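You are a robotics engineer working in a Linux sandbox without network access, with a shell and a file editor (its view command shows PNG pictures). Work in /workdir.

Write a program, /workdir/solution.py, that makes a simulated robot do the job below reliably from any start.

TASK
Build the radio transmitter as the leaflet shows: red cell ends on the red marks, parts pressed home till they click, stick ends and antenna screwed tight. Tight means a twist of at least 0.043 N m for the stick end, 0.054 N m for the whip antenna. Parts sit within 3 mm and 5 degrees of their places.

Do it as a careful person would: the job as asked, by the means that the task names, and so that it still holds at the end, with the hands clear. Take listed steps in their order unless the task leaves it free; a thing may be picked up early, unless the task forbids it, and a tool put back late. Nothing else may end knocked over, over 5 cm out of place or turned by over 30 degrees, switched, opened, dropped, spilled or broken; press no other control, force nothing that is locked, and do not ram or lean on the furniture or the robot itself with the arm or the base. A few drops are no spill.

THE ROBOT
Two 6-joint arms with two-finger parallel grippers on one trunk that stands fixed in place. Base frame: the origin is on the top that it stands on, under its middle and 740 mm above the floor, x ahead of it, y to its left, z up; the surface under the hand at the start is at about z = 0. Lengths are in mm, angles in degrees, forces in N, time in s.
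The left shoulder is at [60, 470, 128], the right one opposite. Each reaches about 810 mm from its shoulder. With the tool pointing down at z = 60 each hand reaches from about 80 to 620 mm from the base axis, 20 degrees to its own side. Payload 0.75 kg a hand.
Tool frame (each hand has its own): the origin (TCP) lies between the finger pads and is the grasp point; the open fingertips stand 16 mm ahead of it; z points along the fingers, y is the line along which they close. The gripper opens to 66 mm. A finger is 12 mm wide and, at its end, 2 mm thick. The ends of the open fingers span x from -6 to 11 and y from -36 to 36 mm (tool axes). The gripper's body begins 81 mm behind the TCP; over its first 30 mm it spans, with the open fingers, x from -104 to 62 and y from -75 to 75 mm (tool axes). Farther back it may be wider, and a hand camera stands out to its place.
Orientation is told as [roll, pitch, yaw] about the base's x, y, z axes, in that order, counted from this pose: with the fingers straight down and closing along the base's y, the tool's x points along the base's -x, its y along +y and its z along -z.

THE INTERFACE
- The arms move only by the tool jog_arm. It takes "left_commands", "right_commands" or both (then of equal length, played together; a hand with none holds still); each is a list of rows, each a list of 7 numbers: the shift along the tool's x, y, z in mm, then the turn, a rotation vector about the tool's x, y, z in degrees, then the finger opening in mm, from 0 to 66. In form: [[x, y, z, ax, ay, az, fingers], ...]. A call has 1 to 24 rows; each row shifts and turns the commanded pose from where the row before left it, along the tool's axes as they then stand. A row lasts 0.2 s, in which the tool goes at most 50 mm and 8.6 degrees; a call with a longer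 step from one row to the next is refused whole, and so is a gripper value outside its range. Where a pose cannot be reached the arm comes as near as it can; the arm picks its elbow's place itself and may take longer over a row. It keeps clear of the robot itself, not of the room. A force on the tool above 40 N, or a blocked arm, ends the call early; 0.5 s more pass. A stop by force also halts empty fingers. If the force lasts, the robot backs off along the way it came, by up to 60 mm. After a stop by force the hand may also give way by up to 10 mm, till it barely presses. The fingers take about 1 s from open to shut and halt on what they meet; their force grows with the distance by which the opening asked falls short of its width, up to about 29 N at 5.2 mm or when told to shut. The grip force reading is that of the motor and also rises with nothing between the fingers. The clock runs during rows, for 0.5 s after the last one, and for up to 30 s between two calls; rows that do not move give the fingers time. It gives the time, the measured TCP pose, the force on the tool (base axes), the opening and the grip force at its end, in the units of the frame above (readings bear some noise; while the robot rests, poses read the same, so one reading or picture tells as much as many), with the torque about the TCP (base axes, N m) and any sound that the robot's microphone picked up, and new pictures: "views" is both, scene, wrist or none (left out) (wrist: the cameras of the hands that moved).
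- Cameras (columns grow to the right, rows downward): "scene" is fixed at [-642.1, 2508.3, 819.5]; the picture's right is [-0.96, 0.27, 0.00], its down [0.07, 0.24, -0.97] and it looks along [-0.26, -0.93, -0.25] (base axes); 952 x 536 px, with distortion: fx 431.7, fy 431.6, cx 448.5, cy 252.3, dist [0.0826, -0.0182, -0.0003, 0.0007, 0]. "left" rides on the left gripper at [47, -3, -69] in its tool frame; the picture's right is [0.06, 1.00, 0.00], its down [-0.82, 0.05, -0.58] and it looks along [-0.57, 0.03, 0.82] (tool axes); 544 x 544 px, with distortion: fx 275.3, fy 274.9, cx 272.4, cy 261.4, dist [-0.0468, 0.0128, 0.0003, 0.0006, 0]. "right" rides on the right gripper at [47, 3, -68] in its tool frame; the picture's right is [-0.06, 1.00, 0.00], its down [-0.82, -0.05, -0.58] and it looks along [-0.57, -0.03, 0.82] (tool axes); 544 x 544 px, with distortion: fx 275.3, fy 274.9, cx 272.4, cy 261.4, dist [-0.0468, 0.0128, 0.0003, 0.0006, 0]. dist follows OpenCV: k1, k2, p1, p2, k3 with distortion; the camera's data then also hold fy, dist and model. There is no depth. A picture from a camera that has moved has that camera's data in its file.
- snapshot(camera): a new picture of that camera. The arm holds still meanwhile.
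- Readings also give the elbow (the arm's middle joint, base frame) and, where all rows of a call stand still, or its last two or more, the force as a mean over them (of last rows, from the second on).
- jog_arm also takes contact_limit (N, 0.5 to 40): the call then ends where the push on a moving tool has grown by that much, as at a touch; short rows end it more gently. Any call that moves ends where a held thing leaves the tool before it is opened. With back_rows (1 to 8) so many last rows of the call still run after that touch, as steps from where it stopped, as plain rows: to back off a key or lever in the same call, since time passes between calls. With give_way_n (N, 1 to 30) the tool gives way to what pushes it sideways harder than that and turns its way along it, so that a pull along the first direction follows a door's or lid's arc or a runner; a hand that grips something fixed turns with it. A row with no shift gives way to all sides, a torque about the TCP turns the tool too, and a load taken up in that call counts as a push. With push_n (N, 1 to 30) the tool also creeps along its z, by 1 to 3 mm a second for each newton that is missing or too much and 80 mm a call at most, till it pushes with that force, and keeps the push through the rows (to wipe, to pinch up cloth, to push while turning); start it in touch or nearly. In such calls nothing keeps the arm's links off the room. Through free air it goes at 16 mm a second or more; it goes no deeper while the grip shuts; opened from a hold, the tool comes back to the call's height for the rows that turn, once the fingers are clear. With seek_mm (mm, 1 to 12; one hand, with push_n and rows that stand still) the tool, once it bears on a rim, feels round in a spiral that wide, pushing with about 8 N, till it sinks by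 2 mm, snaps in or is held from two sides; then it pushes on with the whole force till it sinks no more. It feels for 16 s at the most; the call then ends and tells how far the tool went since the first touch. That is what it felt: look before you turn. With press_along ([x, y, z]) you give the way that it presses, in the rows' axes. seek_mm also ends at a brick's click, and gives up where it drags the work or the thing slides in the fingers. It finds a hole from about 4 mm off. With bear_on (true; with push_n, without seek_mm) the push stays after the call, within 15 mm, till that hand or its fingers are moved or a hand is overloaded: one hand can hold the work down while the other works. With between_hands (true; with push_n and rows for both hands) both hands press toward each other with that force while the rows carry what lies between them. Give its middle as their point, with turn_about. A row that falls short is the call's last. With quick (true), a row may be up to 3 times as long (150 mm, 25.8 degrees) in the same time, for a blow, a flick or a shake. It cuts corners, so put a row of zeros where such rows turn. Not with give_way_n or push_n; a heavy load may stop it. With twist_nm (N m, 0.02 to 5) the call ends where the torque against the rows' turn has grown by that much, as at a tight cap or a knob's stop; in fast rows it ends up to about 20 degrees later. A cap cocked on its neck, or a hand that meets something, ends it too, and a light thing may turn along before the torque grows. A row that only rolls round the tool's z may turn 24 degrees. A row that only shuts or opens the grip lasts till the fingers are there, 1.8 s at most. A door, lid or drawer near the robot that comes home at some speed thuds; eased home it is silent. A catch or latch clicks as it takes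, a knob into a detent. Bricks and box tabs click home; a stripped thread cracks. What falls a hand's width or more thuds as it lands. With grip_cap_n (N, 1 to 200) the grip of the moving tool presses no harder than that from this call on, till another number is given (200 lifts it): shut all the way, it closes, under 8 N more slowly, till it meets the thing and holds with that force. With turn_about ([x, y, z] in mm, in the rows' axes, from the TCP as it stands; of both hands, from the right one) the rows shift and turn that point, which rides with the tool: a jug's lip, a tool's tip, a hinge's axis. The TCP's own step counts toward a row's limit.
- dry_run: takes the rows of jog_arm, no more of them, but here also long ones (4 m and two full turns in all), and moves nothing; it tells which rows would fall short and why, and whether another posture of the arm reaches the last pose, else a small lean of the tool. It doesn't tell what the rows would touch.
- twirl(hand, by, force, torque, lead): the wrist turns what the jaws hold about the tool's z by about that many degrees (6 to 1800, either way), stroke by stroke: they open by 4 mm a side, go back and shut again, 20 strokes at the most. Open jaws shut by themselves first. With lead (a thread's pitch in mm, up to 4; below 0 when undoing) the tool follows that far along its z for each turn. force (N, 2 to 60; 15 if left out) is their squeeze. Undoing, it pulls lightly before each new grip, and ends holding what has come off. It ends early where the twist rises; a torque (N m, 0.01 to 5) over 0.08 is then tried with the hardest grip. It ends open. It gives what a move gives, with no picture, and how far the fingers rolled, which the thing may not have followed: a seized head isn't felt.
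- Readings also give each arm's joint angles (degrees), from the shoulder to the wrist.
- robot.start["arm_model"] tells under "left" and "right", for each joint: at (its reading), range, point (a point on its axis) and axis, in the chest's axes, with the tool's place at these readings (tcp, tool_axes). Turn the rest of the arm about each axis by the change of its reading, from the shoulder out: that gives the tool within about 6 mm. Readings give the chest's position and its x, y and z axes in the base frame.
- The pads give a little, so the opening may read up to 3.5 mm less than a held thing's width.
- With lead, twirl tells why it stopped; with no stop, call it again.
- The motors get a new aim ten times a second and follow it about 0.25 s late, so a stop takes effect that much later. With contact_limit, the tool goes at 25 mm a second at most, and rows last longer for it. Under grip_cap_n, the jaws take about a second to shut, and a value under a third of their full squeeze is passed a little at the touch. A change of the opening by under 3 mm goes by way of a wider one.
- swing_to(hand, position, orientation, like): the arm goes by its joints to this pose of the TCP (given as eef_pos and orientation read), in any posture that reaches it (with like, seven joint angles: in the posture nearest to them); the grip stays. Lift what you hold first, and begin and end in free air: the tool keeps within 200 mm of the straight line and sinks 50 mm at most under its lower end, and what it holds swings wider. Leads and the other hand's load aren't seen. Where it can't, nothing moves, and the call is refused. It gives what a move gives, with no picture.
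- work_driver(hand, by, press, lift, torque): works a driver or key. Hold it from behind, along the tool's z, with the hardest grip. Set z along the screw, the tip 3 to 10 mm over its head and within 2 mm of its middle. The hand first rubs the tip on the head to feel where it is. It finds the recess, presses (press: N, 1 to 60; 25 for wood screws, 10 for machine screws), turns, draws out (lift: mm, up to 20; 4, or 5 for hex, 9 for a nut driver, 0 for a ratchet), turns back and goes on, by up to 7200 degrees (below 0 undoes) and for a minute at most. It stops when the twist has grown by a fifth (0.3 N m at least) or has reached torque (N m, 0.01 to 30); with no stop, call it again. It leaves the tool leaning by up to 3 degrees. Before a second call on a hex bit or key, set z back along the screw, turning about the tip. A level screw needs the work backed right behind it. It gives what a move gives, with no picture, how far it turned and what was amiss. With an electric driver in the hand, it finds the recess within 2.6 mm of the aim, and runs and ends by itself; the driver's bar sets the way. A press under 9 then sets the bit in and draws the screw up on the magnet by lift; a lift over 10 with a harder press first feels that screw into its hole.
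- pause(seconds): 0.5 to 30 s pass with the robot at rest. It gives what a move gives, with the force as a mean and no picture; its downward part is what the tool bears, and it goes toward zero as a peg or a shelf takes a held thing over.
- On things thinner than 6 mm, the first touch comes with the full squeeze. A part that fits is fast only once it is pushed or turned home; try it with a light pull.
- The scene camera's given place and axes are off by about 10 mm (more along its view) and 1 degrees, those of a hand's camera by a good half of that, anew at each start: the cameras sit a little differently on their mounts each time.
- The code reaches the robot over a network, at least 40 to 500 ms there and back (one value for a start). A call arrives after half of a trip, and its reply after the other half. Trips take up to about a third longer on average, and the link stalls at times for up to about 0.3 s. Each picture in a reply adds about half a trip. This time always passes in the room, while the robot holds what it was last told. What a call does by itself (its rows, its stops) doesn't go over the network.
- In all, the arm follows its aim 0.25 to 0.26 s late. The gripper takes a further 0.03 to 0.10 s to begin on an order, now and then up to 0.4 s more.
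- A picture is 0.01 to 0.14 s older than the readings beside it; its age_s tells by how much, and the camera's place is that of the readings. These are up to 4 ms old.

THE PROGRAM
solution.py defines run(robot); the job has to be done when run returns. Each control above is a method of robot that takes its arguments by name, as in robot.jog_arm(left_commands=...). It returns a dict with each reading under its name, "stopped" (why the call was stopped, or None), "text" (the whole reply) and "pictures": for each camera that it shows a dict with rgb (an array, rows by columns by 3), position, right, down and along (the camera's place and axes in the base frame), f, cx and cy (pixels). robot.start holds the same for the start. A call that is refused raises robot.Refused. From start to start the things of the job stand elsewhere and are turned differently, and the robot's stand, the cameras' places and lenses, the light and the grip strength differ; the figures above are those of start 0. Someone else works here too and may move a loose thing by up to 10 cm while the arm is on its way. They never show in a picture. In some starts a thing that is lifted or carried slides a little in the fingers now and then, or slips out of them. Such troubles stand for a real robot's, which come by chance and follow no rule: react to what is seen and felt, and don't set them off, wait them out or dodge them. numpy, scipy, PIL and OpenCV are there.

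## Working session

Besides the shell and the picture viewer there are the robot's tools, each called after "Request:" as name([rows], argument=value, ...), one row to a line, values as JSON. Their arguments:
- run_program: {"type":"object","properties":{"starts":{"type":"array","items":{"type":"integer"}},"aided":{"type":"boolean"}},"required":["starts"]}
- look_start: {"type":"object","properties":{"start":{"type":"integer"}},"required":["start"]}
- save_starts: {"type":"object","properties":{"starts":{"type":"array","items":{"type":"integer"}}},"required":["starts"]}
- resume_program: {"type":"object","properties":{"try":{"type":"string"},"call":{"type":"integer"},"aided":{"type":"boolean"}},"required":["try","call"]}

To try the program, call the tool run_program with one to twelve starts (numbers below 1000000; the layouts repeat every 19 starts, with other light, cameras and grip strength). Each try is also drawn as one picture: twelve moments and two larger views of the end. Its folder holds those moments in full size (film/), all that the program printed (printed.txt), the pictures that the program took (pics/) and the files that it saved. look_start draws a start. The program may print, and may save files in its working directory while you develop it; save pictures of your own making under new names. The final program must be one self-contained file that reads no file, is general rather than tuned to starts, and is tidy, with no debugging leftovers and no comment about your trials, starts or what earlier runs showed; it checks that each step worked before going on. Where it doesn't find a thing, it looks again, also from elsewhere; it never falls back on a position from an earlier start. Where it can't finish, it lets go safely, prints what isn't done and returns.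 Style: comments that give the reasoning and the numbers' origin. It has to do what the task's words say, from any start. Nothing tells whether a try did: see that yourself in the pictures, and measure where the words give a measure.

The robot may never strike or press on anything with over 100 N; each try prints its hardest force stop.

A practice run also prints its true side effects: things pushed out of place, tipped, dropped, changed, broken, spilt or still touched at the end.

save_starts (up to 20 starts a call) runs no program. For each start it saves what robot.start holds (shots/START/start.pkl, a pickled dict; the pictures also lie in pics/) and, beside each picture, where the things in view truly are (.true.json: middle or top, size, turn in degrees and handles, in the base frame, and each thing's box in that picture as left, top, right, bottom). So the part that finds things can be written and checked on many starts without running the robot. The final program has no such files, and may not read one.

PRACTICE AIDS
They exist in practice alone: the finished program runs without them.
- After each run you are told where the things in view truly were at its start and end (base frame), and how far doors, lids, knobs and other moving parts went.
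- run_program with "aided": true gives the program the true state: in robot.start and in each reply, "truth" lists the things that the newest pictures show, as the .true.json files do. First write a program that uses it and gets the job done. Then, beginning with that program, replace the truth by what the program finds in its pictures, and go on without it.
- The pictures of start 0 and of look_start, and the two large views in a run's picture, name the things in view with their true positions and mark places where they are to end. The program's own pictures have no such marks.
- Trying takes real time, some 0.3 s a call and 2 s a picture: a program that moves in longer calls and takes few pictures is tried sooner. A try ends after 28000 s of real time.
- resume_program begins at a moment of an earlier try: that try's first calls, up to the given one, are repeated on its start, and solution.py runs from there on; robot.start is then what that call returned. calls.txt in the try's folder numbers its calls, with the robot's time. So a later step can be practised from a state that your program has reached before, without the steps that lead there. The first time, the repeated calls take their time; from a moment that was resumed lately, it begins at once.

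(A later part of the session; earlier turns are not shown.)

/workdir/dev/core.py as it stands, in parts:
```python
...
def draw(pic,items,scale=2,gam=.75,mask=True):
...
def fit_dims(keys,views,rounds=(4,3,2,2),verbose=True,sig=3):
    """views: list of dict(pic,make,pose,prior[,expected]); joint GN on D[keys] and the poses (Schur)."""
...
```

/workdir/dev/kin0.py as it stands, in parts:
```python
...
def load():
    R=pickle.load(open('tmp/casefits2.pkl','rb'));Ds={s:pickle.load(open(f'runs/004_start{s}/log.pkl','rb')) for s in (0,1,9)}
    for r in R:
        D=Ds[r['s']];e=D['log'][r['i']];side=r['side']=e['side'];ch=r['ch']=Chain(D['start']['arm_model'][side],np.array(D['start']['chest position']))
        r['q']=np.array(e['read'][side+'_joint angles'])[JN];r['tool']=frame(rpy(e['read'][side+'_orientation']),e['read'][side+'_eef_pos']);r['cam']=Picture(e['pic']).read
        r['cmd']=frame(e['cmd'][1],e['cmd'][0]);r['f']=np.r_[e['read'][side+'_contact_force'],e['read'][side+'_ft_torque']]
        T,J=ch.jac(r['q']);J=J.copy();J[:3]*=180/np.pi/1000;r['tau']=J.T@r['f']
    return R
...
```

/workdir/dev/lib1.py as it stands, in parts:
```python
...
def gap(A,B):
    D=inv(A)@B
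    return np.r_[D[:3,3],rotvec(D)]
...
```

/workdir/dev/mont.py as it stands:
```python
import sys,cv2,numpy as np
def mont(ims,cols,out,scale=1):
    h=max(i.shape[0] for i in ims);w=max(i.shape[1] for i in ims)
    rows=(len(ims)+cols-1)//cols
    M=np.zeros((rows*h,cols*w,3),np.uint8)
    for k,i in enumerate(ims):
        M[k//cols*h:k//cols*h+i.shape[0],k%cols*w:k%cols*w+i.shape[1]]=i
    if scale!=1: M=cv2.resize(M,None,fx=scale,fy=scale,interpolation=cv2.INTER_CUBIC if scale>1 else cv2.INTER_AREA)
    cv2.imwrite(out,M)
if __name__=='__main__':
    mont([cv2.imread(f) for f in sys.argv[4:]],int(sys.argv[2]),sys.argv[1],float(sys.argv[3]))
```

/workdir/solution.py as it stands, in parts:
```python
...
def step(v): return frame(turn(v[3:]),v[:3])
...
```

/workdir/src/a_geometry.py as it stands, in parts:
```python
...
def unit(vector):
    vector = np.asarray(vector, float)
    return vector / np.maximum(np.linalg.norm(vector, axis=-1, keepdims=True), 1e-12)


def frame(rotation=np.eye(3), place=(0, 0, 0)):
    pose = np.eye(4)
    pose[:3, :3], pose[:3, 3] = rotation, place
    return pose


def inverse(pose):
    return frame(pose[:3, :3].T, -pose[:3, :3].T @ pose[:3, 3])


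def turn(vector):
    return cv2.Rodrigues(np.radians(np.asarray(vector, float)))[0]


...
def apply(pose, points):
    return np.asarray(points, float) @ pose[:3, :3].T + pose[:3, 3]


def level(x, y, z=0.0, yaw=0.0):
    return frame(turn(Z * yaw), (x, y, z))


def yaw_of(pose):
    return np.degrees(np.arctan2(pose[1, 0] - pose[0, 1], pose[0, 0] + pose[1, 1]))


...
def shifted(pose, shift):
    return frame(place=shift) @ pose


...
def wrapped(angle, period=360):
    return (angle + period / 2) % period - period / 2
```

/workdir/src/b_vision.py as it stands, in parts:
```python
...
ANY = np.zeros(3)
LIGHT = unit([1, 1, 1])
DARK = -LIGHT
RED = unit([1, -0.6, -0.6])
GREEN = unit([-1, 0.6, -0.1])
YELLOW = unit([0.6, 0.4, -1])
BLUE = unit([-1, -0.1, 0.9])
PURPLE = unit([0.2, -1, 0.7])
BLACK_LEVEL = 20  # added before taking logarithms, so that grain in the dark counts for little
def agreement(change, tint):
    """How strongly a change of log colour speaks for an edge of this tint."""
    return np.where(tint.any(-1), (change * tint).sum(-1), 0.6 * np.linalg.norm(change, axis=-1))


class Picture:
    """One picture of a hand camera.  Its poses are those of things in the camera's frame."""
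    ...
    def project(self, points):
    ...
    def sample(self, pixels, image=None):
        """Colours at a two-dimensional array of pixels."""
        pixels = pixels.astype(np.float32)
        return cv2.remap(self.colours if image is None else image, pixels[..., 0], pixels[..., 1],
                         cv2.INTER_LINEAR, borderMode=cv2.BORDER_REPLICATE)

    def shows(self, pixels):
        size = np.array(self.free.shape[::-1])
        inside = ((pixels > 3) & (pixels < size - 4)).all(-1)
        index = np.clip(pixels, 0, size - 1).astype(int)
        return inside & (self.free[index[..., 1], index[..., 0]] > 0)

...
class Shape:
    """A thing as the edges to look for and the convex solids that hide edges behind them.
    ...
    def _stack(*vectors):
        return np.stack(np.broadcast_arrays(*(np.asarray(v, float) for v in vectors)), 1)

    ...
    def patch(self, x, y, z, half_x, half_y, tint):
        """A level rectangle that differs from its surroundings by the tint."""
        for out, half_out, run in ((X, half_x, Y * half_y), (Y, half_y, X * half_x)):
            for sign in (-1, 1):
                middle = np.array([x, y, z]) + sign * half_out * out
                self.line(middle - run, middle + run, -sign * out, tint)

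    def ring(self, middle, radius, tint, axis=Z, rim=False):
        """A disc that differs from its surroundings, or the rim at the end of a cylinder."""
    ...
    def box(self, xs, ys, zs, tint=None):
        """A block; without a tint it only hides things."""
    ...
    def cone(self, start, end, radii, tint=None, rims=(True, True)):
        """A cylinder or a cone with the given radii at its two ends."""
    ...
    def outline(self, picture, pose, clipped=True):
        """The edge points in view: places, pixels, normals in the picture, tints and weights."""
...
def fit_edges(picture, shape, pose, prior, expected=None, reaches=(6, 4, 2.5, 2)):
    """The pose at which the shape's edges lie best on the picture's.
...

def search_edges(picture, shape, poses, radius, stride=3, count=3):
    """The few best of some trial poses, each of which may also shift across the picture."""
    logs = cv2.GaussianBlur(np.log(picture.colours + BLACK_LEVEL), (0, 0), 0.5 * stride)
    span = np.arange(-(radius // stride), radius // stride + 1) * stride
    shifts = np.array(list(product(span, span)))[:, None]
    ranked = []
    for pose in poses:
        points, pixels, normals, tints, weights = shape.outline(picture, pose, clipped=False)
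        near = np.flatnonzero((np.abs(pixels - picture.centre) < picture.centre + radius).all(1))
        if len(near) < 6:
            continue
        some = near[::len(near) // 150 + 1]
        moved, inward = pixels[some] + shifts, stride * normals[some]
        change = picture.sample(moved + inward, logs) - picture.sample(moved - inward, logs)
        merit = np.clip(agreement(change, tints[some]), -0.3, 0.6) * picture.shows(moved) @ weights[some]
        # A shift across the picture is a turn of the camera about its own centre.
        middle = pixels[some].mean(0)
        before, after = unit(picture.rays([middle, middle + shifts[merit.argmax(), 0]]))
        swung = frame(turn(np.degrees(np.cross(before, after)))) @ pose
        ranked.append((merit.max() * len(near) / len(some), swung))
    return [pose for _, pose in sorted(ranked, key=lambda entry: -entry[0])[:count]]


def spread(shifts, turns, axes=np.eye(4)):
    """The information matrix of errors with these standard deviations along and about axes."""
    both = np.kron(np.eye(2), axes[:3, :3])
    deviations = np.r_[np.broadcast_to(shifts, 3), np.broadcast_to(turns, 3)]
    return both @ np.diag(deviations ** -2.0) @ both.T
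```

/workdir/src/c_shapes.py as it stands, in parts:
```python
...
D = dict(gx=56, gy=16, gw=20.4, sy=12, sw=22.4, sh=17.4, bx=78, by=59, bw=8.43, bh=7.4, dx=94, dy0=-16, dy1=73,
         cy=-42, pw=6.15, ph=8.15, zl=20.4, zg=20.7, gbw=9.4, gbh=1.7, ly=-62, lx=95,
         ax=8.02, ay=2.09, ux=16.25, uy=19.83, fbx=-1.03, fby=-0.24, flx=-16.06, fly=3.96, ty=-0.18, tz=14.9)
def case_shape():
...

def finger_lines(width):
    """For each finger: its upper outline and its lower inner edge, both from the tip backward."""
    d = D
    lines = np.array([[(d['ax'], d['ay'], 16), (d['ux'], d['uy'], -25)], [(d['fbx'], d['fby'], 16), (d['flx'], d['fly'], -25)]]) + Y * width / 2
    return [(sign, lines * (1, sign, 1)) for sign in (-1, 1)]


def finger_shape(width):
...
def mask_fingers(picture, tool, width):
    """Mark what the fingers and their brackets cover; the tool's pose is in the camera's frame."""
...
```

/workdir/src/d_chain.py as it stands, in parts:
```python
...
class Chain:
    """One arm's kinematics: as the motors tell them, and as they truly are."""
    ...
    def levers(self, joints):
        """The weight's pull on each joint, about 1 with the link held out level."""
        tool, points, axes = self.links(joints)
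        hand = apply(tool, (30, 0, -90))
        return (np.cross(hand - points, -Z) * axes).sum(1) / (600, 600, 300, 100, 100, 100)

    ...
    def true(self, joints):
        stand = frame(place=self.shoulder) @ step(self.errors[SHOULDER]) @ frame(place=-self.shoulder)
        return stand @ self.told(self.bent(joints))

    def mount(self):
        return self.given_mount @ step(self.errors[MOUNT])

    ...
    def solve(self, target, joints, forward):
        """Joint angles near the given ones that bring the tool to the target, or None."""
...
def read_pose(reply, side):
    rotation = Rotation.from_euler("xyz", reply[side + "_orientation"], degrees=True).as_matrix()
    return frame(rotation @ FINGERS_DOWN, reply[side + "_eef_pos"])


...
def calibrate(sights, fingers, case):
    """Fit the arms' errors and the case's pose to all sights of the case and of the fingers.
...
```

View /workdir/tmp/a.png

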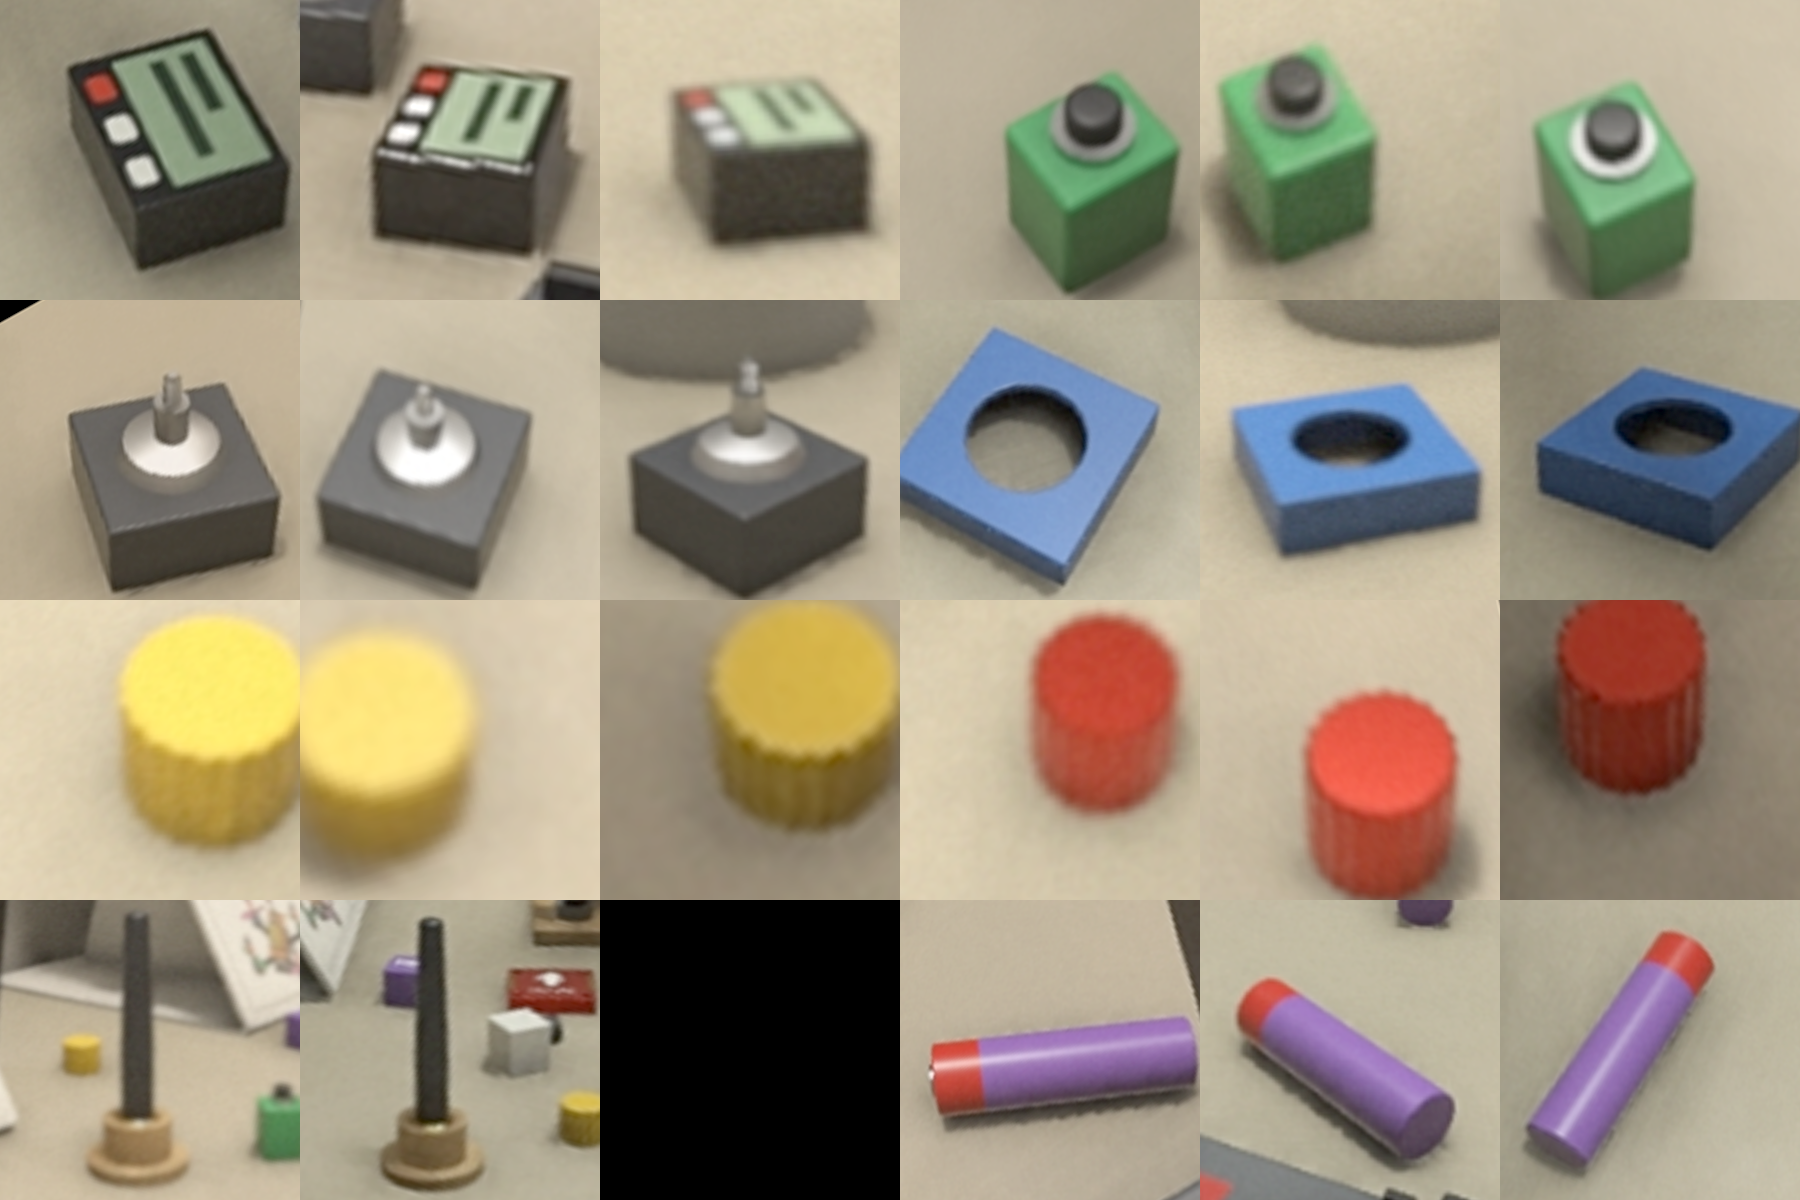

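```bash
cd /workdir; python - <<'E'
s=open('src/b_vision.py').read()
a=s.index('def search_edges');b=s.index('def spread')
s=s[:a]+'''def grid(*runs):
    """All sums of steps along some directions; a run is (direction, half span, step)."""
    lines = [np.arange(-(span // pitch), span // pitch + 1)[:, None] * pitch * np.asarray(way)
             for way, span, pitch in runs]
    return np.array([sum(steps) for steps in product(*lines)])


def search_edges(picture, shape, poses, shifts, blur, count=3):
    """The few best of some trial poses, each tried with all shifts (in the camera's axes)."""
    logs = cv2.GaussianBlur(np.log(picture.colours + BLACK_LEVEL), (0, 0), 0.5 * blur)
    ranked = []
    for pose in poses:
        points, pixels, normals, tints, weights = shape.outline(picture, pose, clipped=False)
        near = np.flatnonzero((np.abs(pixels - picture.centre) < 1.2 * picture.centre).all(1))
        if len(near) < 6:
            continue
        some = near[::len(near) // 120 + 1]
        moved, inward = picture.project(apply(pose, points[some]) + shifts[:, None]), blur * normals[some]
        change = picture.sample(moved + inward, logs) - picture.sample(moved - inward, logs)
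        merit = np.clip(agreement(change, tints[some]), -0.3, 0.6) * picture.shows(moved) @ weights[some]
        ranked.append((merit.max() * len(near) / len(some), shifted(pose, shifts[merit.argmax()])))
    return [pose for _, pose in sorted(ranked, key=lambda entry: -entry[0])[:count]]


'''+s[b:]
open('src/b_vision.py','w').write(s)
s=open('src/c_shapes.py').read()
a=s.index('def finger_lines')
s=s[:a]+'''D.update(s_x=22, s_y=17, s_z=20, s_dy=3.5, s_dw=19, s_dh=11, s_dz=20.4, s_bx=12, s_by=-12, s_bw=3.5, s_bh=2.5, s_bz=21,
         b_x=8, b_y=7, b_z=20, b_kr=3.5, b_kz=27, b_cr=5.5, b_cz=21,
         g_x=20, g_z=20, g_dr=11.5, g_dz=23, g_sr=4, g_sz=36, g_tr=2, g_tz=46,
         z_x=26, z_z=16, z_r=14.5, w_r=8.5, w_z=15, e_r=7, e_z=16, c_r=8.5, c_a=-32, c_b=31.5, c_m=21,
         v_x=80.5, v_y=14.5, v_z=22, a_r0=5.7, a_r1=4.2, a_z0=16, a_z1=85, a_fr=7)


def screen_shape():
    d = D
    shape = Shape()
    shape.box((-d['s_x'], d['s_x']), (-d['s_y'], d['s_y']), (0, d['s_z']), DARK)
    shape.patch(0, d['s_dy'], d['s_dz'], d['s_dw'], d['s_dh'], LIGHT)
    for k, tint in ((-1, RED), (0, LIGHT), (1, LIGHT)):
        shape.patch(k * d['s_bx'], d['s_by'], d['s_bz'], d['s_bw'], d['s_bh'], tint)
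    return shape


def button_shape():
    d = D
    shape = Shape(0.7)
    shape.box((-d['b_x'], d['b_x']), (-d['b_y'], d['b_y']), (0, d['b_z']), GREEN)
    shape.cone(Z * d['b_z'], Z * d['b_kz'], d['b_kr'], DARK, rims=(False, True))
    shape.ring(Z * d['b_cz'], d['b_cr'], -GREEN)
    return shape


def gimbal_shape():
    d = D
    shape = Shape()
    shape.box((-d['g_x'], d['g_x']), (-d['g_x'], d['g_x']), (0, d['g_z']), DARK)
    shape.cone(Z * d['g_z'], Z * d['g_dz'], d['g_dr'])
    shape.ring(Z * d['g_dz'], d['g_dr'], LIGHT)
    shape.cone(Z * 28, Z * d['g_sz'], d['g_sr'], ANY, rims=(False, False))
    shape.cone(Z * d['g_sz'], Z * d['g_tz'], d['g_tr'], ANY, rims=(False, False))
    return shape


def bezel_shape():
    d = D
    shape = Shape()
    shape.box((-d['z_x'], d['z_x']), (-d['z_x'], d['z_x']), (0, d['z_z']), BLUE)
    shape.ring(Z * d['z_z'], d['z_r'], -BLUE)
    return shape


def knob_shape(radius, height, tint):
    shape = Shape(0.7)
    shape.cone(0 * Z, Z * height, radius, tint)
    return shape


def cell_shape():
    d = D
    shape, axis = Shape(), Z * d['c_r']
    shape.cone(axis + d['c_a'] * X, axis + d['c_m'] * X, d['c_r'], PURPLE, rims=(True, False))
    shape.cone(axis + d['c_m'] * X, axis + d['c_b'] * X, d['c_r'], RED, rims=(False, True))
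    angle = np.linspace(0, 2 * np.pi, 50)[:, None]
    out = np.cos(angle) * Y + np.sin(angle) * Z
    band = shape._stack(axis + d['c_m'] * X + d['c_r'] * out, np.cross(X, out), X, unit([0.4, 0, -1]), out, out)
    shape.edges = np.r_[shape.edges, band]
    return shape


def cover_shape():
    d = D
    shape = Shape(1.5)
    shape.box((-d['v_x'], d['v_x']), (-d['v_y'], d['v_y']), (0, d['v_z']), DARK)
    return shape


def antenna_shape():
    d = D
    shape = Shape()
    shape.cone(Z * d['a_z0'], Z * d['a_z1'], (d['a_r0'], d['a_r1']), DARK, rims=(False, True))
    return shape


SHAPES = dict(screen=screen_shape, button=button_shape, gimbal=gimbal_shape, bezel=bezel_shape,
              wheel=lambda: knob_shape(D['w_r'], D['w_z'], YELLOW), end=lambda: knob_shape(D['e_r'], D['e_z'], RED),
              cell=cell_shape, cover=cover_shape, antenna=antenna_shape)


'''+s[a:]
open('src/c_shapes.py','w').write(s)
E
cat >> dev/core.py <<'E'
NAMES={'screen module':'screen','button module':'button','stick gimbal':'gimbal','gimbal bezel':'bezel','trim wheel':'wheel','stick end':'end','round cell':'cell','battery cover':'cover','whip antenna':'antenna'}
def zoom(pic,items,n=300,pad=1.35,**kw):
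    shape,T=items[0];uv=shape.outline(pic,T,clipped=False)[1];c=(uv.min(0)+uv.max(0))/2;h=max(np.ptp(uv,axis=0).max()/2*pad,12);k=int(min(6,np.ceil(n/2/h)))
    im=draw(pic,items,k,**kw);M=np.array([[n/2/h/k,0,n/2-(c[0]+.5)*n/2/h],[0,n/2/h/k,n/2-(c[1]+.5)*n/2/h]])
    return cv2.warpAffine(im,M,(n,n))
E
cat > dev/t4.py <<'E'
from core import *
CF=pickle.load(open('tmp/cf3.pkl','rb'));logs={s:pickle.load(open(f'runs/004_start{s}/log.pkl','rb')) for s in (0,1,9)};M=pickle.load(open('tmp/mounts.pkl','rb'))
R=pickle.load(open('tmp/casefits2.pkl','rb'));VV={k:[] for k in SHAPES}
for r,(s,side,read,cam,T,H) in zip(R,CF):
    pic=Picture(logs[s]['log'][r['i']]['pic']);mask_fingers(pic,inverse(M[s,side]),read[side+'_width']);W=T@level(0,5.6)@inverse(r['Tc'])
    for t in logs[s]['start']['truth']:
        k=NAMES.get(t['name'])
        if not k or (s==1 and t['centre'][0]==389): continue
        P=W@level(*t['centre'][:2],5*(k=='antenna'),t['yaw']);sh=SHAPES[k]()
        if not 20<P[2,3] or np.linalg.norm(P[:3,3])>(330 if k in('screen','antenna','gimbal') else 260): continue
        a,b=len(sh.outline(pic,P)[0]),len(sh.outline(pic,P,False)[0])
        if a<.8*b or a<10: continue
        P2=search_edges(pic,sh,[P,P@level(0,0,0,180)][:1+(k=='cell')],grid((P[:3,0],5,1),(P[:3,1],5,1)),2)[0]
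        pr=spread((5,5,.2),(.15,.15,5));f=fit_edges(pic,sh,P2,pr,reaches=(4,3))
        VV[k].append(dict(pic=pic,make=SHAPES[k],pose=f.pose,expected=P2,prior=pr))
ims=[]
for k,V in VV.items():
    pre=dict(screen='s_',button='b_',gimbal='g_',bezel='z_',wheel='w_',end='e_',cell='c_',cover='v_',antenna='a_')[k]
    V.sort(key=lambda v:np.linalg.norm(v['pose'][:3,3]));V=V[:30]
    print(k,len(V),end=' ');fit_dims([x for x in D if x.startswith(pre) and x not in('c_a','a_z0','a_fr','g_sz','g_tz')],V,(4,3,2.5,2,2))
    ims+=[zoom(v['pic'],[(v['make'](),v['pose'])]) for v in (V[0],V[len(V)//2])]
mont(ims,6,'tmp/a.png')
E
python dev/t4.py
```

```text
screen 6 median miss 0.16 support 0.93 s_x=21.72(0.06) s_y=16.81(0.04) s_z=20.20(0.15) s_dy=3.22(0.05) s_dw=18.61(0.05) s_dh=10.64(0.04) s_dz=20.53(0.12) s_bx=12.37(0.07) s_by=-12.16(0.06) s_bw=3.61(0.06) s_bh=2.64(0.05) s_bz=20.51(0.13)
button 30 median miss 0.23 support 0.80 b_x=7.72(0.02) b_y=6.74(0.02) b_z=20.28(0.08) b_kr=3.19(0.03) b_kz=26.19(0.09) b_cr=4.97(0.03) b_cz=22.88(0.10)
gimbal 29 median miss 0.19 support 0.87 g_x=19.88(0.02) g_z=21.03(0.06) g_dr=11.04(0.02) g_dz=25.35(0.06) g_sr=3.96(0.05) g_tr=1.94(0.05)
bezel 13 median miss 0.13 support 0.80 z_x=25.72(0.03) z_z=16.57(0.15) z_r=15.95(0.03)
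wheel 9 median miss 0.15 support 0.90 w_r=8.45(0.03) w_z=14.33(0.15)
end 30 median miss 0.16 support 0.86 e_r=6.86(0.02) e_z=14.57(0.07)
cell 21 median miss 0.17 support 0.85 c_r=8.79(0.01) c_b=31.54(0.06) c_m=20.30(0.05)
cover 10 median miss 0.09 support 0.84 v_x=80.81(0.07) v_y=14.50(0.02) v_z=21.04(0.05)
antenna 6 median miss 0.19 support 0.88 a_r0=6.30(0.09) a_r1=4.12(0.06) a_z1=84.73(1.86)
```

View /workdir/tmp/a.png

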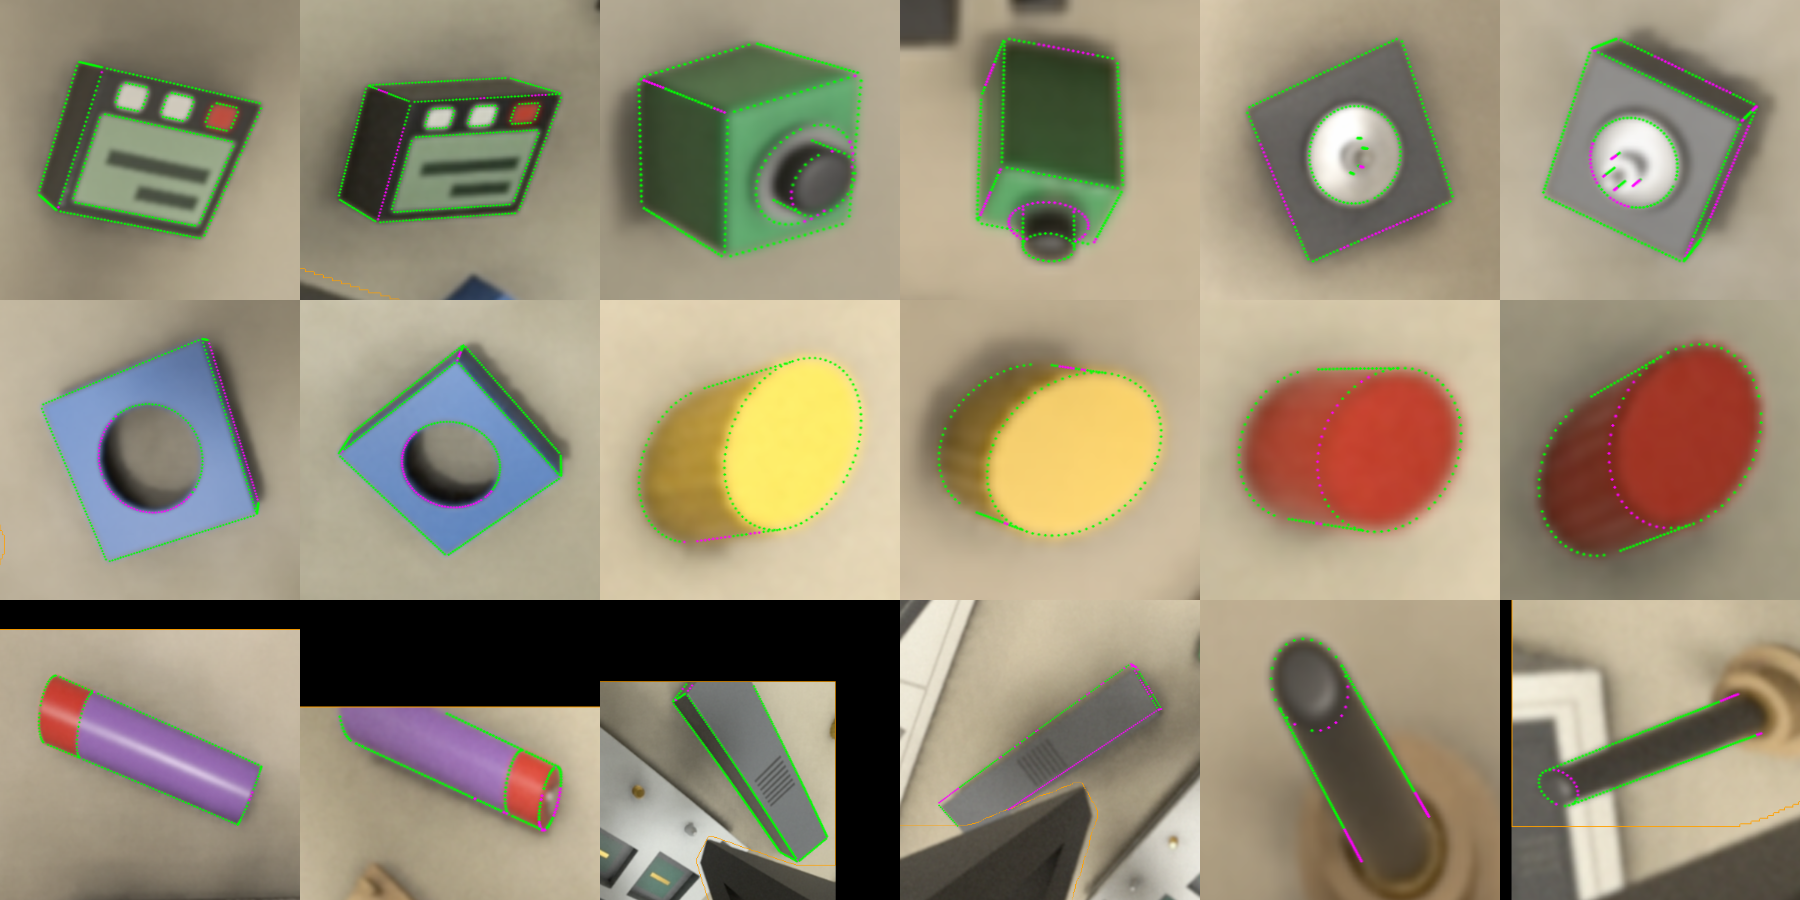

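```bash
cd /workdir; cat >> src/c_shapes.py <<'E'
D.update(s_x=21.75,s_y=16.8,s_z=20.1,s_dy=3.22,s_dw=18.61,s_dh=10.64,s_dz=20.5,s_bx=12.37,s_by=-12.16,s_bw=3.61,s_bh=2.64,s_bz=20.5,
 b_x=7.72,b_y=6.74,b_z=20.2,b_kr=3.2,b_kz=26.2,b_cr=4.97,b_cz=22.8,g_x=19.88,g_z=21,g_dr=11.04,g_dz=25.3,z_x=25.75,z_z=16.3,z_r=15.95,w_r=8.45,w_z=14.4,e_r=6.86,e_z=14.7,c_r=8.79,c_b=31.54,c_m=20.3,v_x=80.8,v_z=21.1,a_r0=6.3,a_r1=4.12)
E
cat > dev/t5.py <<'E'
from core import *
rows=[]
for s in (0,1,9):
    st=pickle.load(open(f'shots/{s}/start.pkl','rb'));L=pickle.load(open(f'runs/004_start{s}/log.pkl','rb'))['log']
    for side in('left','right'):
        c=Chain(st,side);prev=None
        for e in L:
            if e['side']!=side: continue
            q=c.solve(read_pose(e['read'],side),np.array(e['read'][side+'_joint angles'])[JOINTS],c.told);A=frame(e['cmd'][1],e['cmd'][0]);qc=c.solve(A,q,c.told)
            if prev is not None and qc is not None:
                g=gap(A,prev);B=frame(A[:3,:3]@turn(g[3:]*.15),A[:3,3]+.15*(prev[:3,3]-A[:3,3]));qb=c.solve(B,qc,c.told)
                if qb is not None: rows.append((s,side=='left',qc-q,qc-qb,c.levers(q)))
            prev=A
for j in range(6):
    for d in (1,-1):
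        R=[r for r in rows if r[3][j]*d>[.3,1,.6,.3,.4,.3][j]];y=np.array([r[2][j] for r in R]);x=np.array([r[4][j] for r in R]);A=np.c_[np.ones(len(x)),x]
        w=np.ones(len(x))
        for it in range(10): k=np.linalg.lstsq(A*w[:,None],y*w,rcond=None)[0];w=1/np.sqrt(1+((y-A@k)/.1)**2)
        res=y-A@k;print(j,d,len(R),'lever',np.percentile(x,[5,95]),'fit',k,'mad %.3f'%np.median(abs(res)),'per arm',np.array([np.median([y[i] for i,r in enumerate(R) if r[:2]==(s,l)]) for s in(0,1,9) for l in(1,0)]))
E
python dev/t5.py
```

```text
0 1 57 lever [0. 0.] fit [0.11 0.  ] mad 0.076 per arm [0.14 1.88 0.09 0.09 0.09 0.2 ]
0 -1 58 lever [0. 0.] fit [-0.17  0.  ] mad 0.090 per arm [-0.12  2.89 -0.15 -0.24 -0.11 -0.14]
1 1 56 lever [0.75 0.95] fit [ 1.18 -0.87] mad 0.327 per arm [0.48 9.08 0.39 0.14 0.55 0.72]
1 -1 38 lever [0.54 0.9 ] fit [-4.58  6.08] mad 1.306 per arm [-0.92  6.76 -1.32 -2.1  -1.21 -1.31]
2 1 59 lever [0.84 1.08] fit [-0.65  1.03] mad 0.345 per arm [  0.22 -10.78   0.57   0.37   0.48  -0.26]
2 -1 65 lever [0.84 1.09] fit [-2.64  2.89] mad 0.694 per arm [  0.18 -13.51   0.24   0.75   0.47  -0.17]
3 1 58 lever [-0.5   0.38] fit [ 0.31 -0.49] mad 0.170 per arm [0.02 1.01 0.38 0.59 0.18 0.25]
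3 -1 65 lever [-0.27  0.49] fit [ 0.09 -0.52] mad 0.186 per arm [-0.17  0.24  0.08  0.4  -0.1  -0.28]
4 1 78 lever [-0.49  0.28] fit [-0.2  -0.71] mad 0.305 per arm [ 0.11  5.96 -0.2  -0.24 -0.2   0.04]
4 -1 58 lever [-0.37  0.25] fit [-0.3  -0.89] mad 0.412 per arm [-0.27  4.9  -0.65 -0.26 -0.31  0.25]
5 1 66 lever [-0.04  0.05] fit [0.15 0.54] mad 0.130 per arm [0.06 4.16 0.14 0.06 0.22 0.17]
5 -1 69 lever [-0.04  0.05] fit [-0.12 -0.71] mad 0.239 per arm [-0.03  4.82 -0.3  -0.22  0.03 -0.09]
```

```bash
cd /workdir; cat > src/e_arm.py <<'E'
# ---------------------------------------------------------------- one arm

OPEN = 66.0
TIP = 15.0  # the fingertips stand this far ahead of the TCP
REACH = 598.0  # from shoulder to wrist; the arm is stretched at 606
# By how much each joint comes to rest short of its command, going down and going up in angle.
FIRST_LAG = np.array([[-0.15, -1.3, -0.35, -0.17, -0.3, -0.17], [0.15, 0.6, 0.4, 0.17, 0.3, 0.17]])
STILL = np.array([0.02, 0.03, 0.04, 0.06, 0.06, 0.15])  # joint errors worth about 0.2 mm at the tool


class Trouble(Exception):
    """A step did not work out; whoever asked for it may try it another way."""


class Arm:
    """Moves one arm to true poses, in spite of its friction, and takes its pictures."""

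    def __init__(self, robot, side):
        self.robot, self.side, self.chain = robot, side, Chain(robot.start, side)
        self.wrist_in_tool = apply(inverse(self.chain.tool_at_home), self.chain.points[4])
        self.take(robot.start)
        self.opening = OPEN
        self.aim = None  # the commanded joint angles, where they are known
        self.lag = FIRST_LAG.copy()
        self.rising = np.zeros(6, int)

    def take(self, reply):
        """Note a reply.  The pose is read ten times finer than the joints, so they come from it."""
        self.reply, self.width = reply, reply[self.side + "_width"]
        rough = np.array(reply[self.side + "_joint angles"])[JOINTS]
        fine = self.chain.solve(read_pose(reply, self.side), rough, self.chain.told)
        self.joints = rough if fine is None else fine
        return reply

    @property
    def pose(self):
        return self.chain.true(self.joints)

    def stretch(self, pose):
        return np.linalg.norm(apply(pose, self.wrist_in_tool) - self.chain.shoulder)

    def bearing(self, pose):
        """The compass direction from the shoulder to the wrist."""
        x, y, _ = apply(pose, self.wrist_in_tool) - self.chain.shoulder
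        return np.degrees(np.arctan2(y, x))

    def roll(self, pose):
        """Roughly the last joint's angle at a pose."""
        return wrapped(yaw_of(pose @ frame(FINGERS_DOWN)) - self.bearing(pose)) * np.sign(self.chain.axes[5, 2])

    def posture(self, pose):
        """The elbow-up joint angles for a pose, or None if it is out of reach."""
        if self.stretch(pose) > REACH:
            return None
        seed = np.array([self.bearing(pose) * self.chain.axes[0, 2], 20, 70, 0, 80, self.roll(pose)])
        joints = self.chain.solve(pose, seed, self.chain.true)
        if joints is None or (joints < self.chain.ranges[:, 0] + 3).any() or (joints > self.chain.ranges[:, 1] - 3).any():
            return None
        return joints

    def jog(self, steps, **options):
        rows = [[*map(float, change), float(self.opening)] for change in steps]
        return self.take(self.robot.jog_arm(**{self.side + "_commands": rows}, **options))

    def regain_aim(self):
        """Pressing and twirling leave the command somewhere unknown; a swing sets it anew."""
        self.aim = self.joints + self.lag[self.rising, range(6)]
        told = self.chain.told(self.aim)
        angles = Rotation.from_matrix(told[:3, :3] @ FINGERS_DOWN).as_euler("xyz", degrees=True)
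        self.take(self.robot.swing_to(hand=self.side, position=told[:3, 3].tolist(), orientation=angles.tolist(),
                                      like=np.insert(self.aim, 2, 0).tolist()))

    def path(self, targets, pace):
        """Joint angles along straight lines through the targets, a row apart."""
        path, start = [], self.joints
        for target in targets:
            end = self.posture(target)
            if end is None:
                raise Trouble("a pose is out of reach")
            origin = self.chain.true(start)[:3, 3]
            swing = end - start
            turning = np.linalg.norm(gap(self.chain.true(start), self.chain.true(start + swing / 10))[3:]) * 10
            count = int(max(np.linalg.norm(target[:3, 3] - origin) / pace, turning / 6.5)) + 1
            for share in np.arange(1, count) / count:
                between = frame(self.chain.true(start + share * swing)[:3, :3],
                                origin + share * (target[:3, 3] - origin))
                joints = self.chain.solve(between, start + share * swing, self.chain.true)
                path.append(start + share * swing if joints is None else joints)
            path.append(end)
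            start = end
        return path

    def move(self, *targets, pace=40, rest=1, **options):
        """Go through the targets.  Each joint is commanded past its goal by its lag."""
        if self.aim is None:
            self.regain_aim()
        aims, goal, turned_at = [], self.joints.copy(), self.joints.copy()
        aim = self.aim
        for joints in self.path(targets, pace):
            moving = np.abs(joints - goal) > STILL
            rising = np.where(moving, joints > goal, self.rising).astype(int)
            turned_at = np.where(rising != self.rising, goal, turned_at)
            goal, self.rising = np.where(moving, joints, goal), rising
            aim = np.where(moving, goal + self.lag[rising, range(6)], aim)
            aims.append(aim)
        steps, last = [], self.chain.told(self.aim)
        for pose in map(self.chain.told, aims):
            change = gap(last, pose)
            parts = int(max(np.linalg.norm(change[:3]) / 49, np.linalg.norm(change[3:]) / 8.4)) + 1
            poses = [last @ step(change * k / parts) for k in range(parts + 1)]
            steps += [gap(a, b) for a, b in zip(poses, poses[1:])]
            last = pose
        steps += [np.zeros(6)] * rest
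        views = {"views": options.pop("views")} if "views" in options else {}
        for first in range(0, len(steps), 24):
            reply = self.jog(steps[first:first + 24], **options, **(views if first + 24 >= len(steps) else {}))
            if reply["stopped"] or "out of reach" in reply["text"]:
                self.aim = None
                return reply
        self.aim = aim
        # A joint that has moved shows its lag; one that has stuck shows that it is larger still.
        driven = np.abs(goal - turned_at) > STILL
        lag = self.lag[self.rising, range(6)]
        seen = np.clip(aim - self.joints, *(FIRST_LAG[self.rising, range(6)] + np.array([[-1.2], [1.2]])))
        self.lag[self.rising, range(6)] = np.where(driven, lag + 0.8 * (seen - lag), lag)
        return reply

    def miss(self, target):
        """How far the fingertips are from where they should be: sideways, in height, in angle."""
        offset = apply(self.pose, Z * TIP) - apply(target, Z * TIP)
        return np.hypot(*offset[:2]), abs(offset[2]), np.linalg.norm(gap(self.pose, target)[3:])

    def settle(self, target, within=(0.6, 1.5, 0.8), tries=5):
        """Go to a pose and correct until the readings agree with it."""
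        for _ in range(tries):
            if np.all(np.less(self.miss(target), within)):
                return True
            self.move(target, pace=15)
        return np.all(np.less(self.miss(target), within))

    def grip(self, opening, **options):
        self.opening = opening
        return self.jog([np.zeros(6)], **options)

    def picture(self, shot=None):
        """A picture with the camera's true pose; by default the one that came with the last reply."""
        picture = Picture(shot or self.reply["pictures"][self.side])
        picture.camera = self.pose @ self.chain.mount()
        mask_fingers(picture, inverse(self.chain.mount()), self.width)
        return picture

    def look(self, *targets, **options):
        if targets:
            self.move(*targets, rest=3, views="wrist", **options)
        else:
            self.jog([np.zeros(6)], views="wrist")
        return self.picture()


def upright(x, y, z, yaw):
    """The tool pointing straight down; at yaw 0 its camera is behind it and looks along the base's x."""
    return frame(turn(Z * yaw) @ FINGERS_DOWN, (x, y, z))


def leaned(pose, point, axis, angle):
    """A pose turned about an axis through a point."""
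    return frame(place=point) @ frame(turn(unit(axis) * angle)) @ frame(place=-np.asarray(point, float)) @ pose


def find_fingers(chain, views):
    """Where the tool is in its camera's frame, from pictures of the fingers at several openings."""
    expected = inverse(chain.given_mount)
    prior = spread(15, 0.7)
    picture, width = views[0]
    picture.free[:] = 1
    rough = search_edges(picture, finger_shape(width), [expected], grid((X, 14, 2), (Y, 14, 2), (Z, 33, 3)), 6)[0]
    result = Fit(rough)
    for reaches in ((12, 8, 5), (5, 3), (2, 2)):
        result = Fit(result.pose)
        for picture, width in views:
            picture.free[:] = 1
            fit = fit_edges(picture, finger_shape(width), result.pose, prior + result.information,
                            result.pose if result.votes else frame(expected[:3, :3], result.pose[:3, 3]), reaches)
            result = Fit(fit.pose, result.support + fit.support / len(views), result.votes + fit.votes,
                         result.information + fit.information)
    return result


E
cat > dev/proxy.py <<'E'
import pickle,time,sys
class Proxy:
    def __init__(s,robot):
        s.r=robot;s.start=robot.start;s.Refused=robot.Refused;s.n=0;s.f=open('calls.pkl','wb');s.log=open('log.txt','w');s.t0=time.time();s.dump('start',{},robot.start)
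    def dump(s,name,kw,r):
        r=dict(r);r['pictures']={k:{a:b for a,b in p.items() if a!='rgb'} for k,p in (r.get('pictures') or {}).items()};pickle.dump((s.n,name,kw,r),s.f);s.f.flush()
    def say(s,*a):
        print('[%d %.0fs]'%(s.n,time.time()-s.t0),*a,file=s.log);s.log.flush()
    def __getattr__(s,name):
        def f(**kw):
            r=getattr(s.r,name)(**kw);s.n+=1;s.dump(name,kw,r);return r
        return f
STD=('clock','chest','left_','right_','left joints','right joints','truth')
def extra(r): return [l for l in r['text'].split('\n') if not l.startswith(STD)]
E
cat > dev/x1.py <<'E'
def run(robot):
    np.set_printoptions(precision=2,suppress=True,linewidth=170)
    robot=Proxy(robot);say=robot.say
    import json,glob
    truth={}
    for f in glob.glob(f'/workdir/shots/{START}/pics/*.true.json'):
        j=json.load(open(f));j=j if isinstance(j,list) else j.get('things',j)
        for t in j: truth[t['name'],tuple(t['centre'])]=t
    truth=list(truth.values())
    c=[t for t in truth if 'case' in t['name']][0];case=level(*c['centre'][:2],0,c['yaw'])
    arms={s:Arm(robot,s) for s in('left','right')};park={'left':upright(250,330,200,-40),'right':upright(250,-330,200,40)}
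    fingers={};sights=[];C=case_shape()
    for s,a in arms.items():
        V=[(a.look(park[s]),a.width)]
        for w in (40,15): a.grip(w);V.append((a.look(),a.width))
        f=fingers[a.chain]=find_fingers(a.chain,V);a.chain.errors[MOUNT]=gap(a.chain.given_mount,inverse(f.pose));say(s,'fingers',f.support,a.chain.errors[MOUNT]);a.grip(66)
    for s,a in arms.items():
        mid=apply(case,(0,6,30));b=a.bearing(upright(*mid,0));out=turn(Z*b)@X
        for dy,h,tl in((0,110,0),(80,90,0),(-80,90,0),(0,80,20),(150,100,5)):
            T=upright(*mid[:2],30+h,b+dy)@frame(place=(-10,0,0))
            while a.posture(leaned(T,mid,np.cross(out,Z),tl)) is None: tl+=3
            pic=a.look(leaned(T,mid,np.cross(out,Z),tl));E=inverse(pic.camera)@case
            if len([1 for x in sights if x[0] is a.chain])<2:
                trial=[frame(turn(Z*r))@E for r in(-6,-3,0,3,6)];best=search_edges(pic,C,trial,grid((X,40,4),(Y,40,4),(Z,15,15)),5)
            else: best=[E]
            f=max((fit_edges(pic,C,T,spread(30,6),reaches=(12,8,5,3,2)) for T in best),key=lambda f:f.votes)
            sights.append((a.chain,a.joints,f));case,dis=calibrate(sights,fingers,case);say(s,dy,tl,'support',f.support,f.votes,'pred',gap(E,f.pose),dis)
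        a.move(park[s])
    for a in arms.values(): say(a.chain.errors)
    say('case',case[:3,3],yaw_of(case))
    pickle.dump((robot.n,{s:(a.chain,a.lag,a.aim,a.rising) for s,a in arms.items()},case,truth),open('state.pkl','wb'))
    # settling trials
    rng=np.random.default_rng(0)
    for s,a in arms.items():
        for k in range(10):
            while 1:
                T=upright(rng.uniform(150,480),rng.uniform(-100,300)*(1 if s=='left' else -1),130,rng.uniform(-180,180))
                if a.posture(T) is not None and (a.stretch(T)>520 or k%3==0): break
            a.move(shifted(T,Z*40) if a.posture(shifted(T,Z*40)) is not None else T);o=[]
            for i in range(4): a.move(T,pace=15);o.append(np.array(a.miss(T)))
            T=shifted(T,-Z*12);a.move(T,pace=4);o.append(np.array(a.miss(T)))
            say(s,'%.0f'%a.stretch(T),*o)
        a.move(park[s])
E
cat > dev/build.sh <<'E'
#!/bin/bash
# usage: build.sh experiment.py [python lines]
cd /workdir; (cat src/[a-y]_*.py dev/proxy.py; echo "$2"; cat $1) > solution.py; python -m py_compile solution.py
E
chmod +x dev/build.sh; dev/build.sh dev/x1.py START=0
```

```text
(no output)
```

Request:
run_program(starts=[0])

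```text
start 0: the program crashed; ended at 80 s after 31 calls; force stops 0; side effects: none; picture: runs/007_start0/film.png
truly, at the start (base frame, mm): transmitter case middle [334.0, 50.0, 20.0], turned -90.0 degrees; stick gimbal middle [489.0, 283.0, 23.0], turned -86.0 degrees; screen module middle [235.0, 196.0, 11.0], turned -81.0 degrees; gimbal bezel middle [310.0, 246.0, 8.0], turned 152.0 degrees; stick end middle [468.0, 207.0, 8.0], turned -179.0 degrees; button module middle [211.0, -307.0, 14.0], turned 172.0 degrees; trim wheel middle [507.0, -55.0, 8.0], turned 178.0 degrees; round cell middle [102.0, -30.0, 9.0], turned -158.0 degrees; gimbal bezel middle [98.0, 92.0, 8.0], turned -10.0 degrees; stick end middle [393.0, -71.0, 8.0], turned -162.0 degrees; button module middle [364.0, -212.0, 14.0], turned -86.0 degrees; trim wheel middle [437.0, -215.0, 8.0], turned -92.0 degrees; round cell middle [219.0, -5.0, 9.0], turned -114.0 degrees; battery cover middle [444.0, -28.0, 11.0], turned -97.0 degrees; whip antenna middle [490.0, -190.0, 48.0], turned -90.0 degrees; drone battery middle [290.0, -280.0, 11.0], turned -84.0 degrees
truly, at the end (base frame, mm): transmitter case middle [334.0, 50.0, 20.0], turned -90.0 degrees; stick gimbal middle [489.0, 283.0, 23.0], turned -86.0 degrees; stick gimbal middle [171.0, 247.0, 23.0], turned 12.0 degrees; screen module middle [235.0, 196.0, 11.0], turned -81.0 degrees; gimbal bezel middle [310.0, 246.0, 8.0], turned 152.0 degrees; stick end middle [468.0, 207.0, 8.0], turned -179.0 degrees; button module middle [211.0, -307.0, 14.0], turned 172.0 degrees; trim wheel middle [507.0, -55.0, 8.0], turned 178.0 degrees; round cell middle [102.0, -30.0, 9.0], turned -158.0 degrees; gimbal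 bezel middle [98.0, 92.0, 8.0], turned -10.0 degrees; stick end middle [393.0, -71.0, 8.0], turned -162.0 degrees; button module middle [364.0, -212.0, 14.0], turned -86.0 degrees; trim wheel middle [437.0, -215.0, 8.0], turned -92.0 degrees; round cell middle [219.0, -5.0, 9.0], turned -114.0 degrees; battery cover middle [444.0, -28.0, 11.0], turned -97.0 degrees; whip antenna middle [490.0, -190.0, 48.0], turned -90.0 degrees
Traceback (most recent call last):
  File "solution.py", line 878, in run
    pickle.dump((robot.n,{s:(a.chain,a.lag,a.aim,a.rising) for s,a in arms.items()},case,truth),open('state.pkl','wb'))
    ~~~~~~~~~~~^^^^^^^^^^^^^^^^^^^^^^^^^^^^^^^^^^^^^^^^^^^^^^^^^^^^^^^^^^^^^^^^^^^^^^^^^^^^^^^^^^^^^^^^^^^^^^^^^^^^^^^^
_pickle.PicklingError: Can't pickle <class '<run_path>.Chain'>: import of module '<run_path>' failed
```

```bash
cd /workdir; cat $(ls -d runs/* | tail -1)/log.txt
```

```text
[6 10s] left fingers 0.9578167288307445 [ 6.18 -0.79 16.69 -0.1  -0.18  0.14]
[13 20s] right fingers 0.9940540937944196 [ -5.2    1.43 -10.27   0.16  -0.18   0.05]
[15 25s] left 0 0 support 0.9929793205399754 525.4204405244441 pred [-9.96 -3.53 -2.04 -0.85  1.98 -3.94] [0.01]
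[16 30s] left 80 0 support 0.96809756252303 536.8117664752212 pred [-0.25 -1.82  0.22 -0.22 -0.02  0.13] [0.28 0.28]
[18 37s] left -80 0 support 0.989881012843009 465.7101743019397 pred [ 0.92 -0.55 -0.06  0.14 -0.26 -0.06] [0.34 0.4  0.46]
[19 41s] left 0 20 support 0.9398478878503431 460.43061823284506 pred [-0.33  0.3   0.4   0.14  0.05  0.17] [0.37 0.33 0.46 0.3 ]
[21 48s] left 150 5 support 0.9809708390041347 430.6781366821913 pred [-0.12 -0.22 -0.22 -0.3   0.15 -0.01] [0.37 0.31 0.55 0.37 0.61]
[23 58s] right 0 9 support 0.9933548325835484 471.6010325370145 pred [11.12 -6.59 -0.02 -1.8  -1.64 -0.79] [0.37 0.31 0.55 0.37 0.61 0.03]
[24 62s] right 80 6 support 0.9828550041448736 467.7227736719057 pred [-0.64 -0.13  0.15 -0.04  0.34  0.01] [0.37 0.31 0.53 0.38 0.6  0.3  0.31]
[26 69s] right -80 6 support 0.9939311298900607 525.3188421133639 pred [-0.16 -0.09 -0.21  0.02 -0.02 -0.03] [0.37 0.31 0.53 0.38 0.6  0.3  0.35 0.18]
[27 74s] right 0 20 support 0.9322950970614873 469.2605647533312 pred [ 0.52 -0.69  0.05 -0.05  0.01  0.18] [0.37 0.31 0.54 0.37 0.61 0.31 0.38 0.2  0.28]
[29 80s] right 150 5 support 0.9918507431326846 486.9628193285162 pred [ 0.24 -0.22 -0.11 -0.02 -0.19 -0.03] [0.37 0.31 0.54 0.38 0.61 0.37 0.53 0.21 0.3  0.32]
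[31 86s] [-0.04 -0.14 -0.05 -0.01 -1.66  3.84  0.04  0.05 -0.56 -0.2   0.22  0.    0.   -0.16 -0.05 -0.06 -0.02 -0.    6.34 -0.79 16.7  -0.08 -0.32  0.04]
[31 86s] [  0.23   0.24  -0.43  -0.38  -2.    -0.59  -0.04  -0.04  -0.45  -0.29  -0.35   0.     0.    -0.03  -0.05  -0.06   0.03   0.    -5.28   1.39 -10.24   0.13  -0.11   0.09]
[31 86s] case [334.88  49.7    0.  ] -90.03090112649355
```

```bash
cd /workdir; mkdir -p builds; cat > dev/build.sh <<'E'
#!/bin/bash
# usage: build.sh experiment.py [python lines]   (development wrapper: the program is loaded as module "prog")
cd /workdir; B=builds/b$(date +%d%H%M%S).py; (cat src/[a-y]_*.py dev/proxy.py; echo "$2"; cat $1) > $B; python -m py_compile $B || exit 1
cat > solution.py <<F
import importlib.util,sys
spec=importlib.util.spec_from_file_location('prog','/workdir/$B');m=importlib.util.module_from_spec(spec);sys.modules['prog']=m;spec.loader.exec_module(m)
run=m.run
F
E
python - <<'E'
s=open('dev/proxy.py').read()
s=s.replace("r=getattr(s.r,name)(**kw);s.n+=1;s.dump(name,kw,r);return r","t=time.time();r=getattr(s.r,name)(**kw);s.n+=1;s.dump(name,dict(kw,real=time.time()-t,at=t-s.t0),r);return r")
open('dev/proxy.py','w').write(s)
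E
cat >> dev/core.py <<'E'
def calls(run):
    out=[];f=open(run+'/calls.pkl','rb')
    try:
        while 1: out.append(pickle.load(f))
    except Exception: return out
def last(k=1): return sorted(glob.glob('/workdir/runs/*'))[-k]
E
dev/build.sh dev/x1.py START=0
```

```text
(no output)
```

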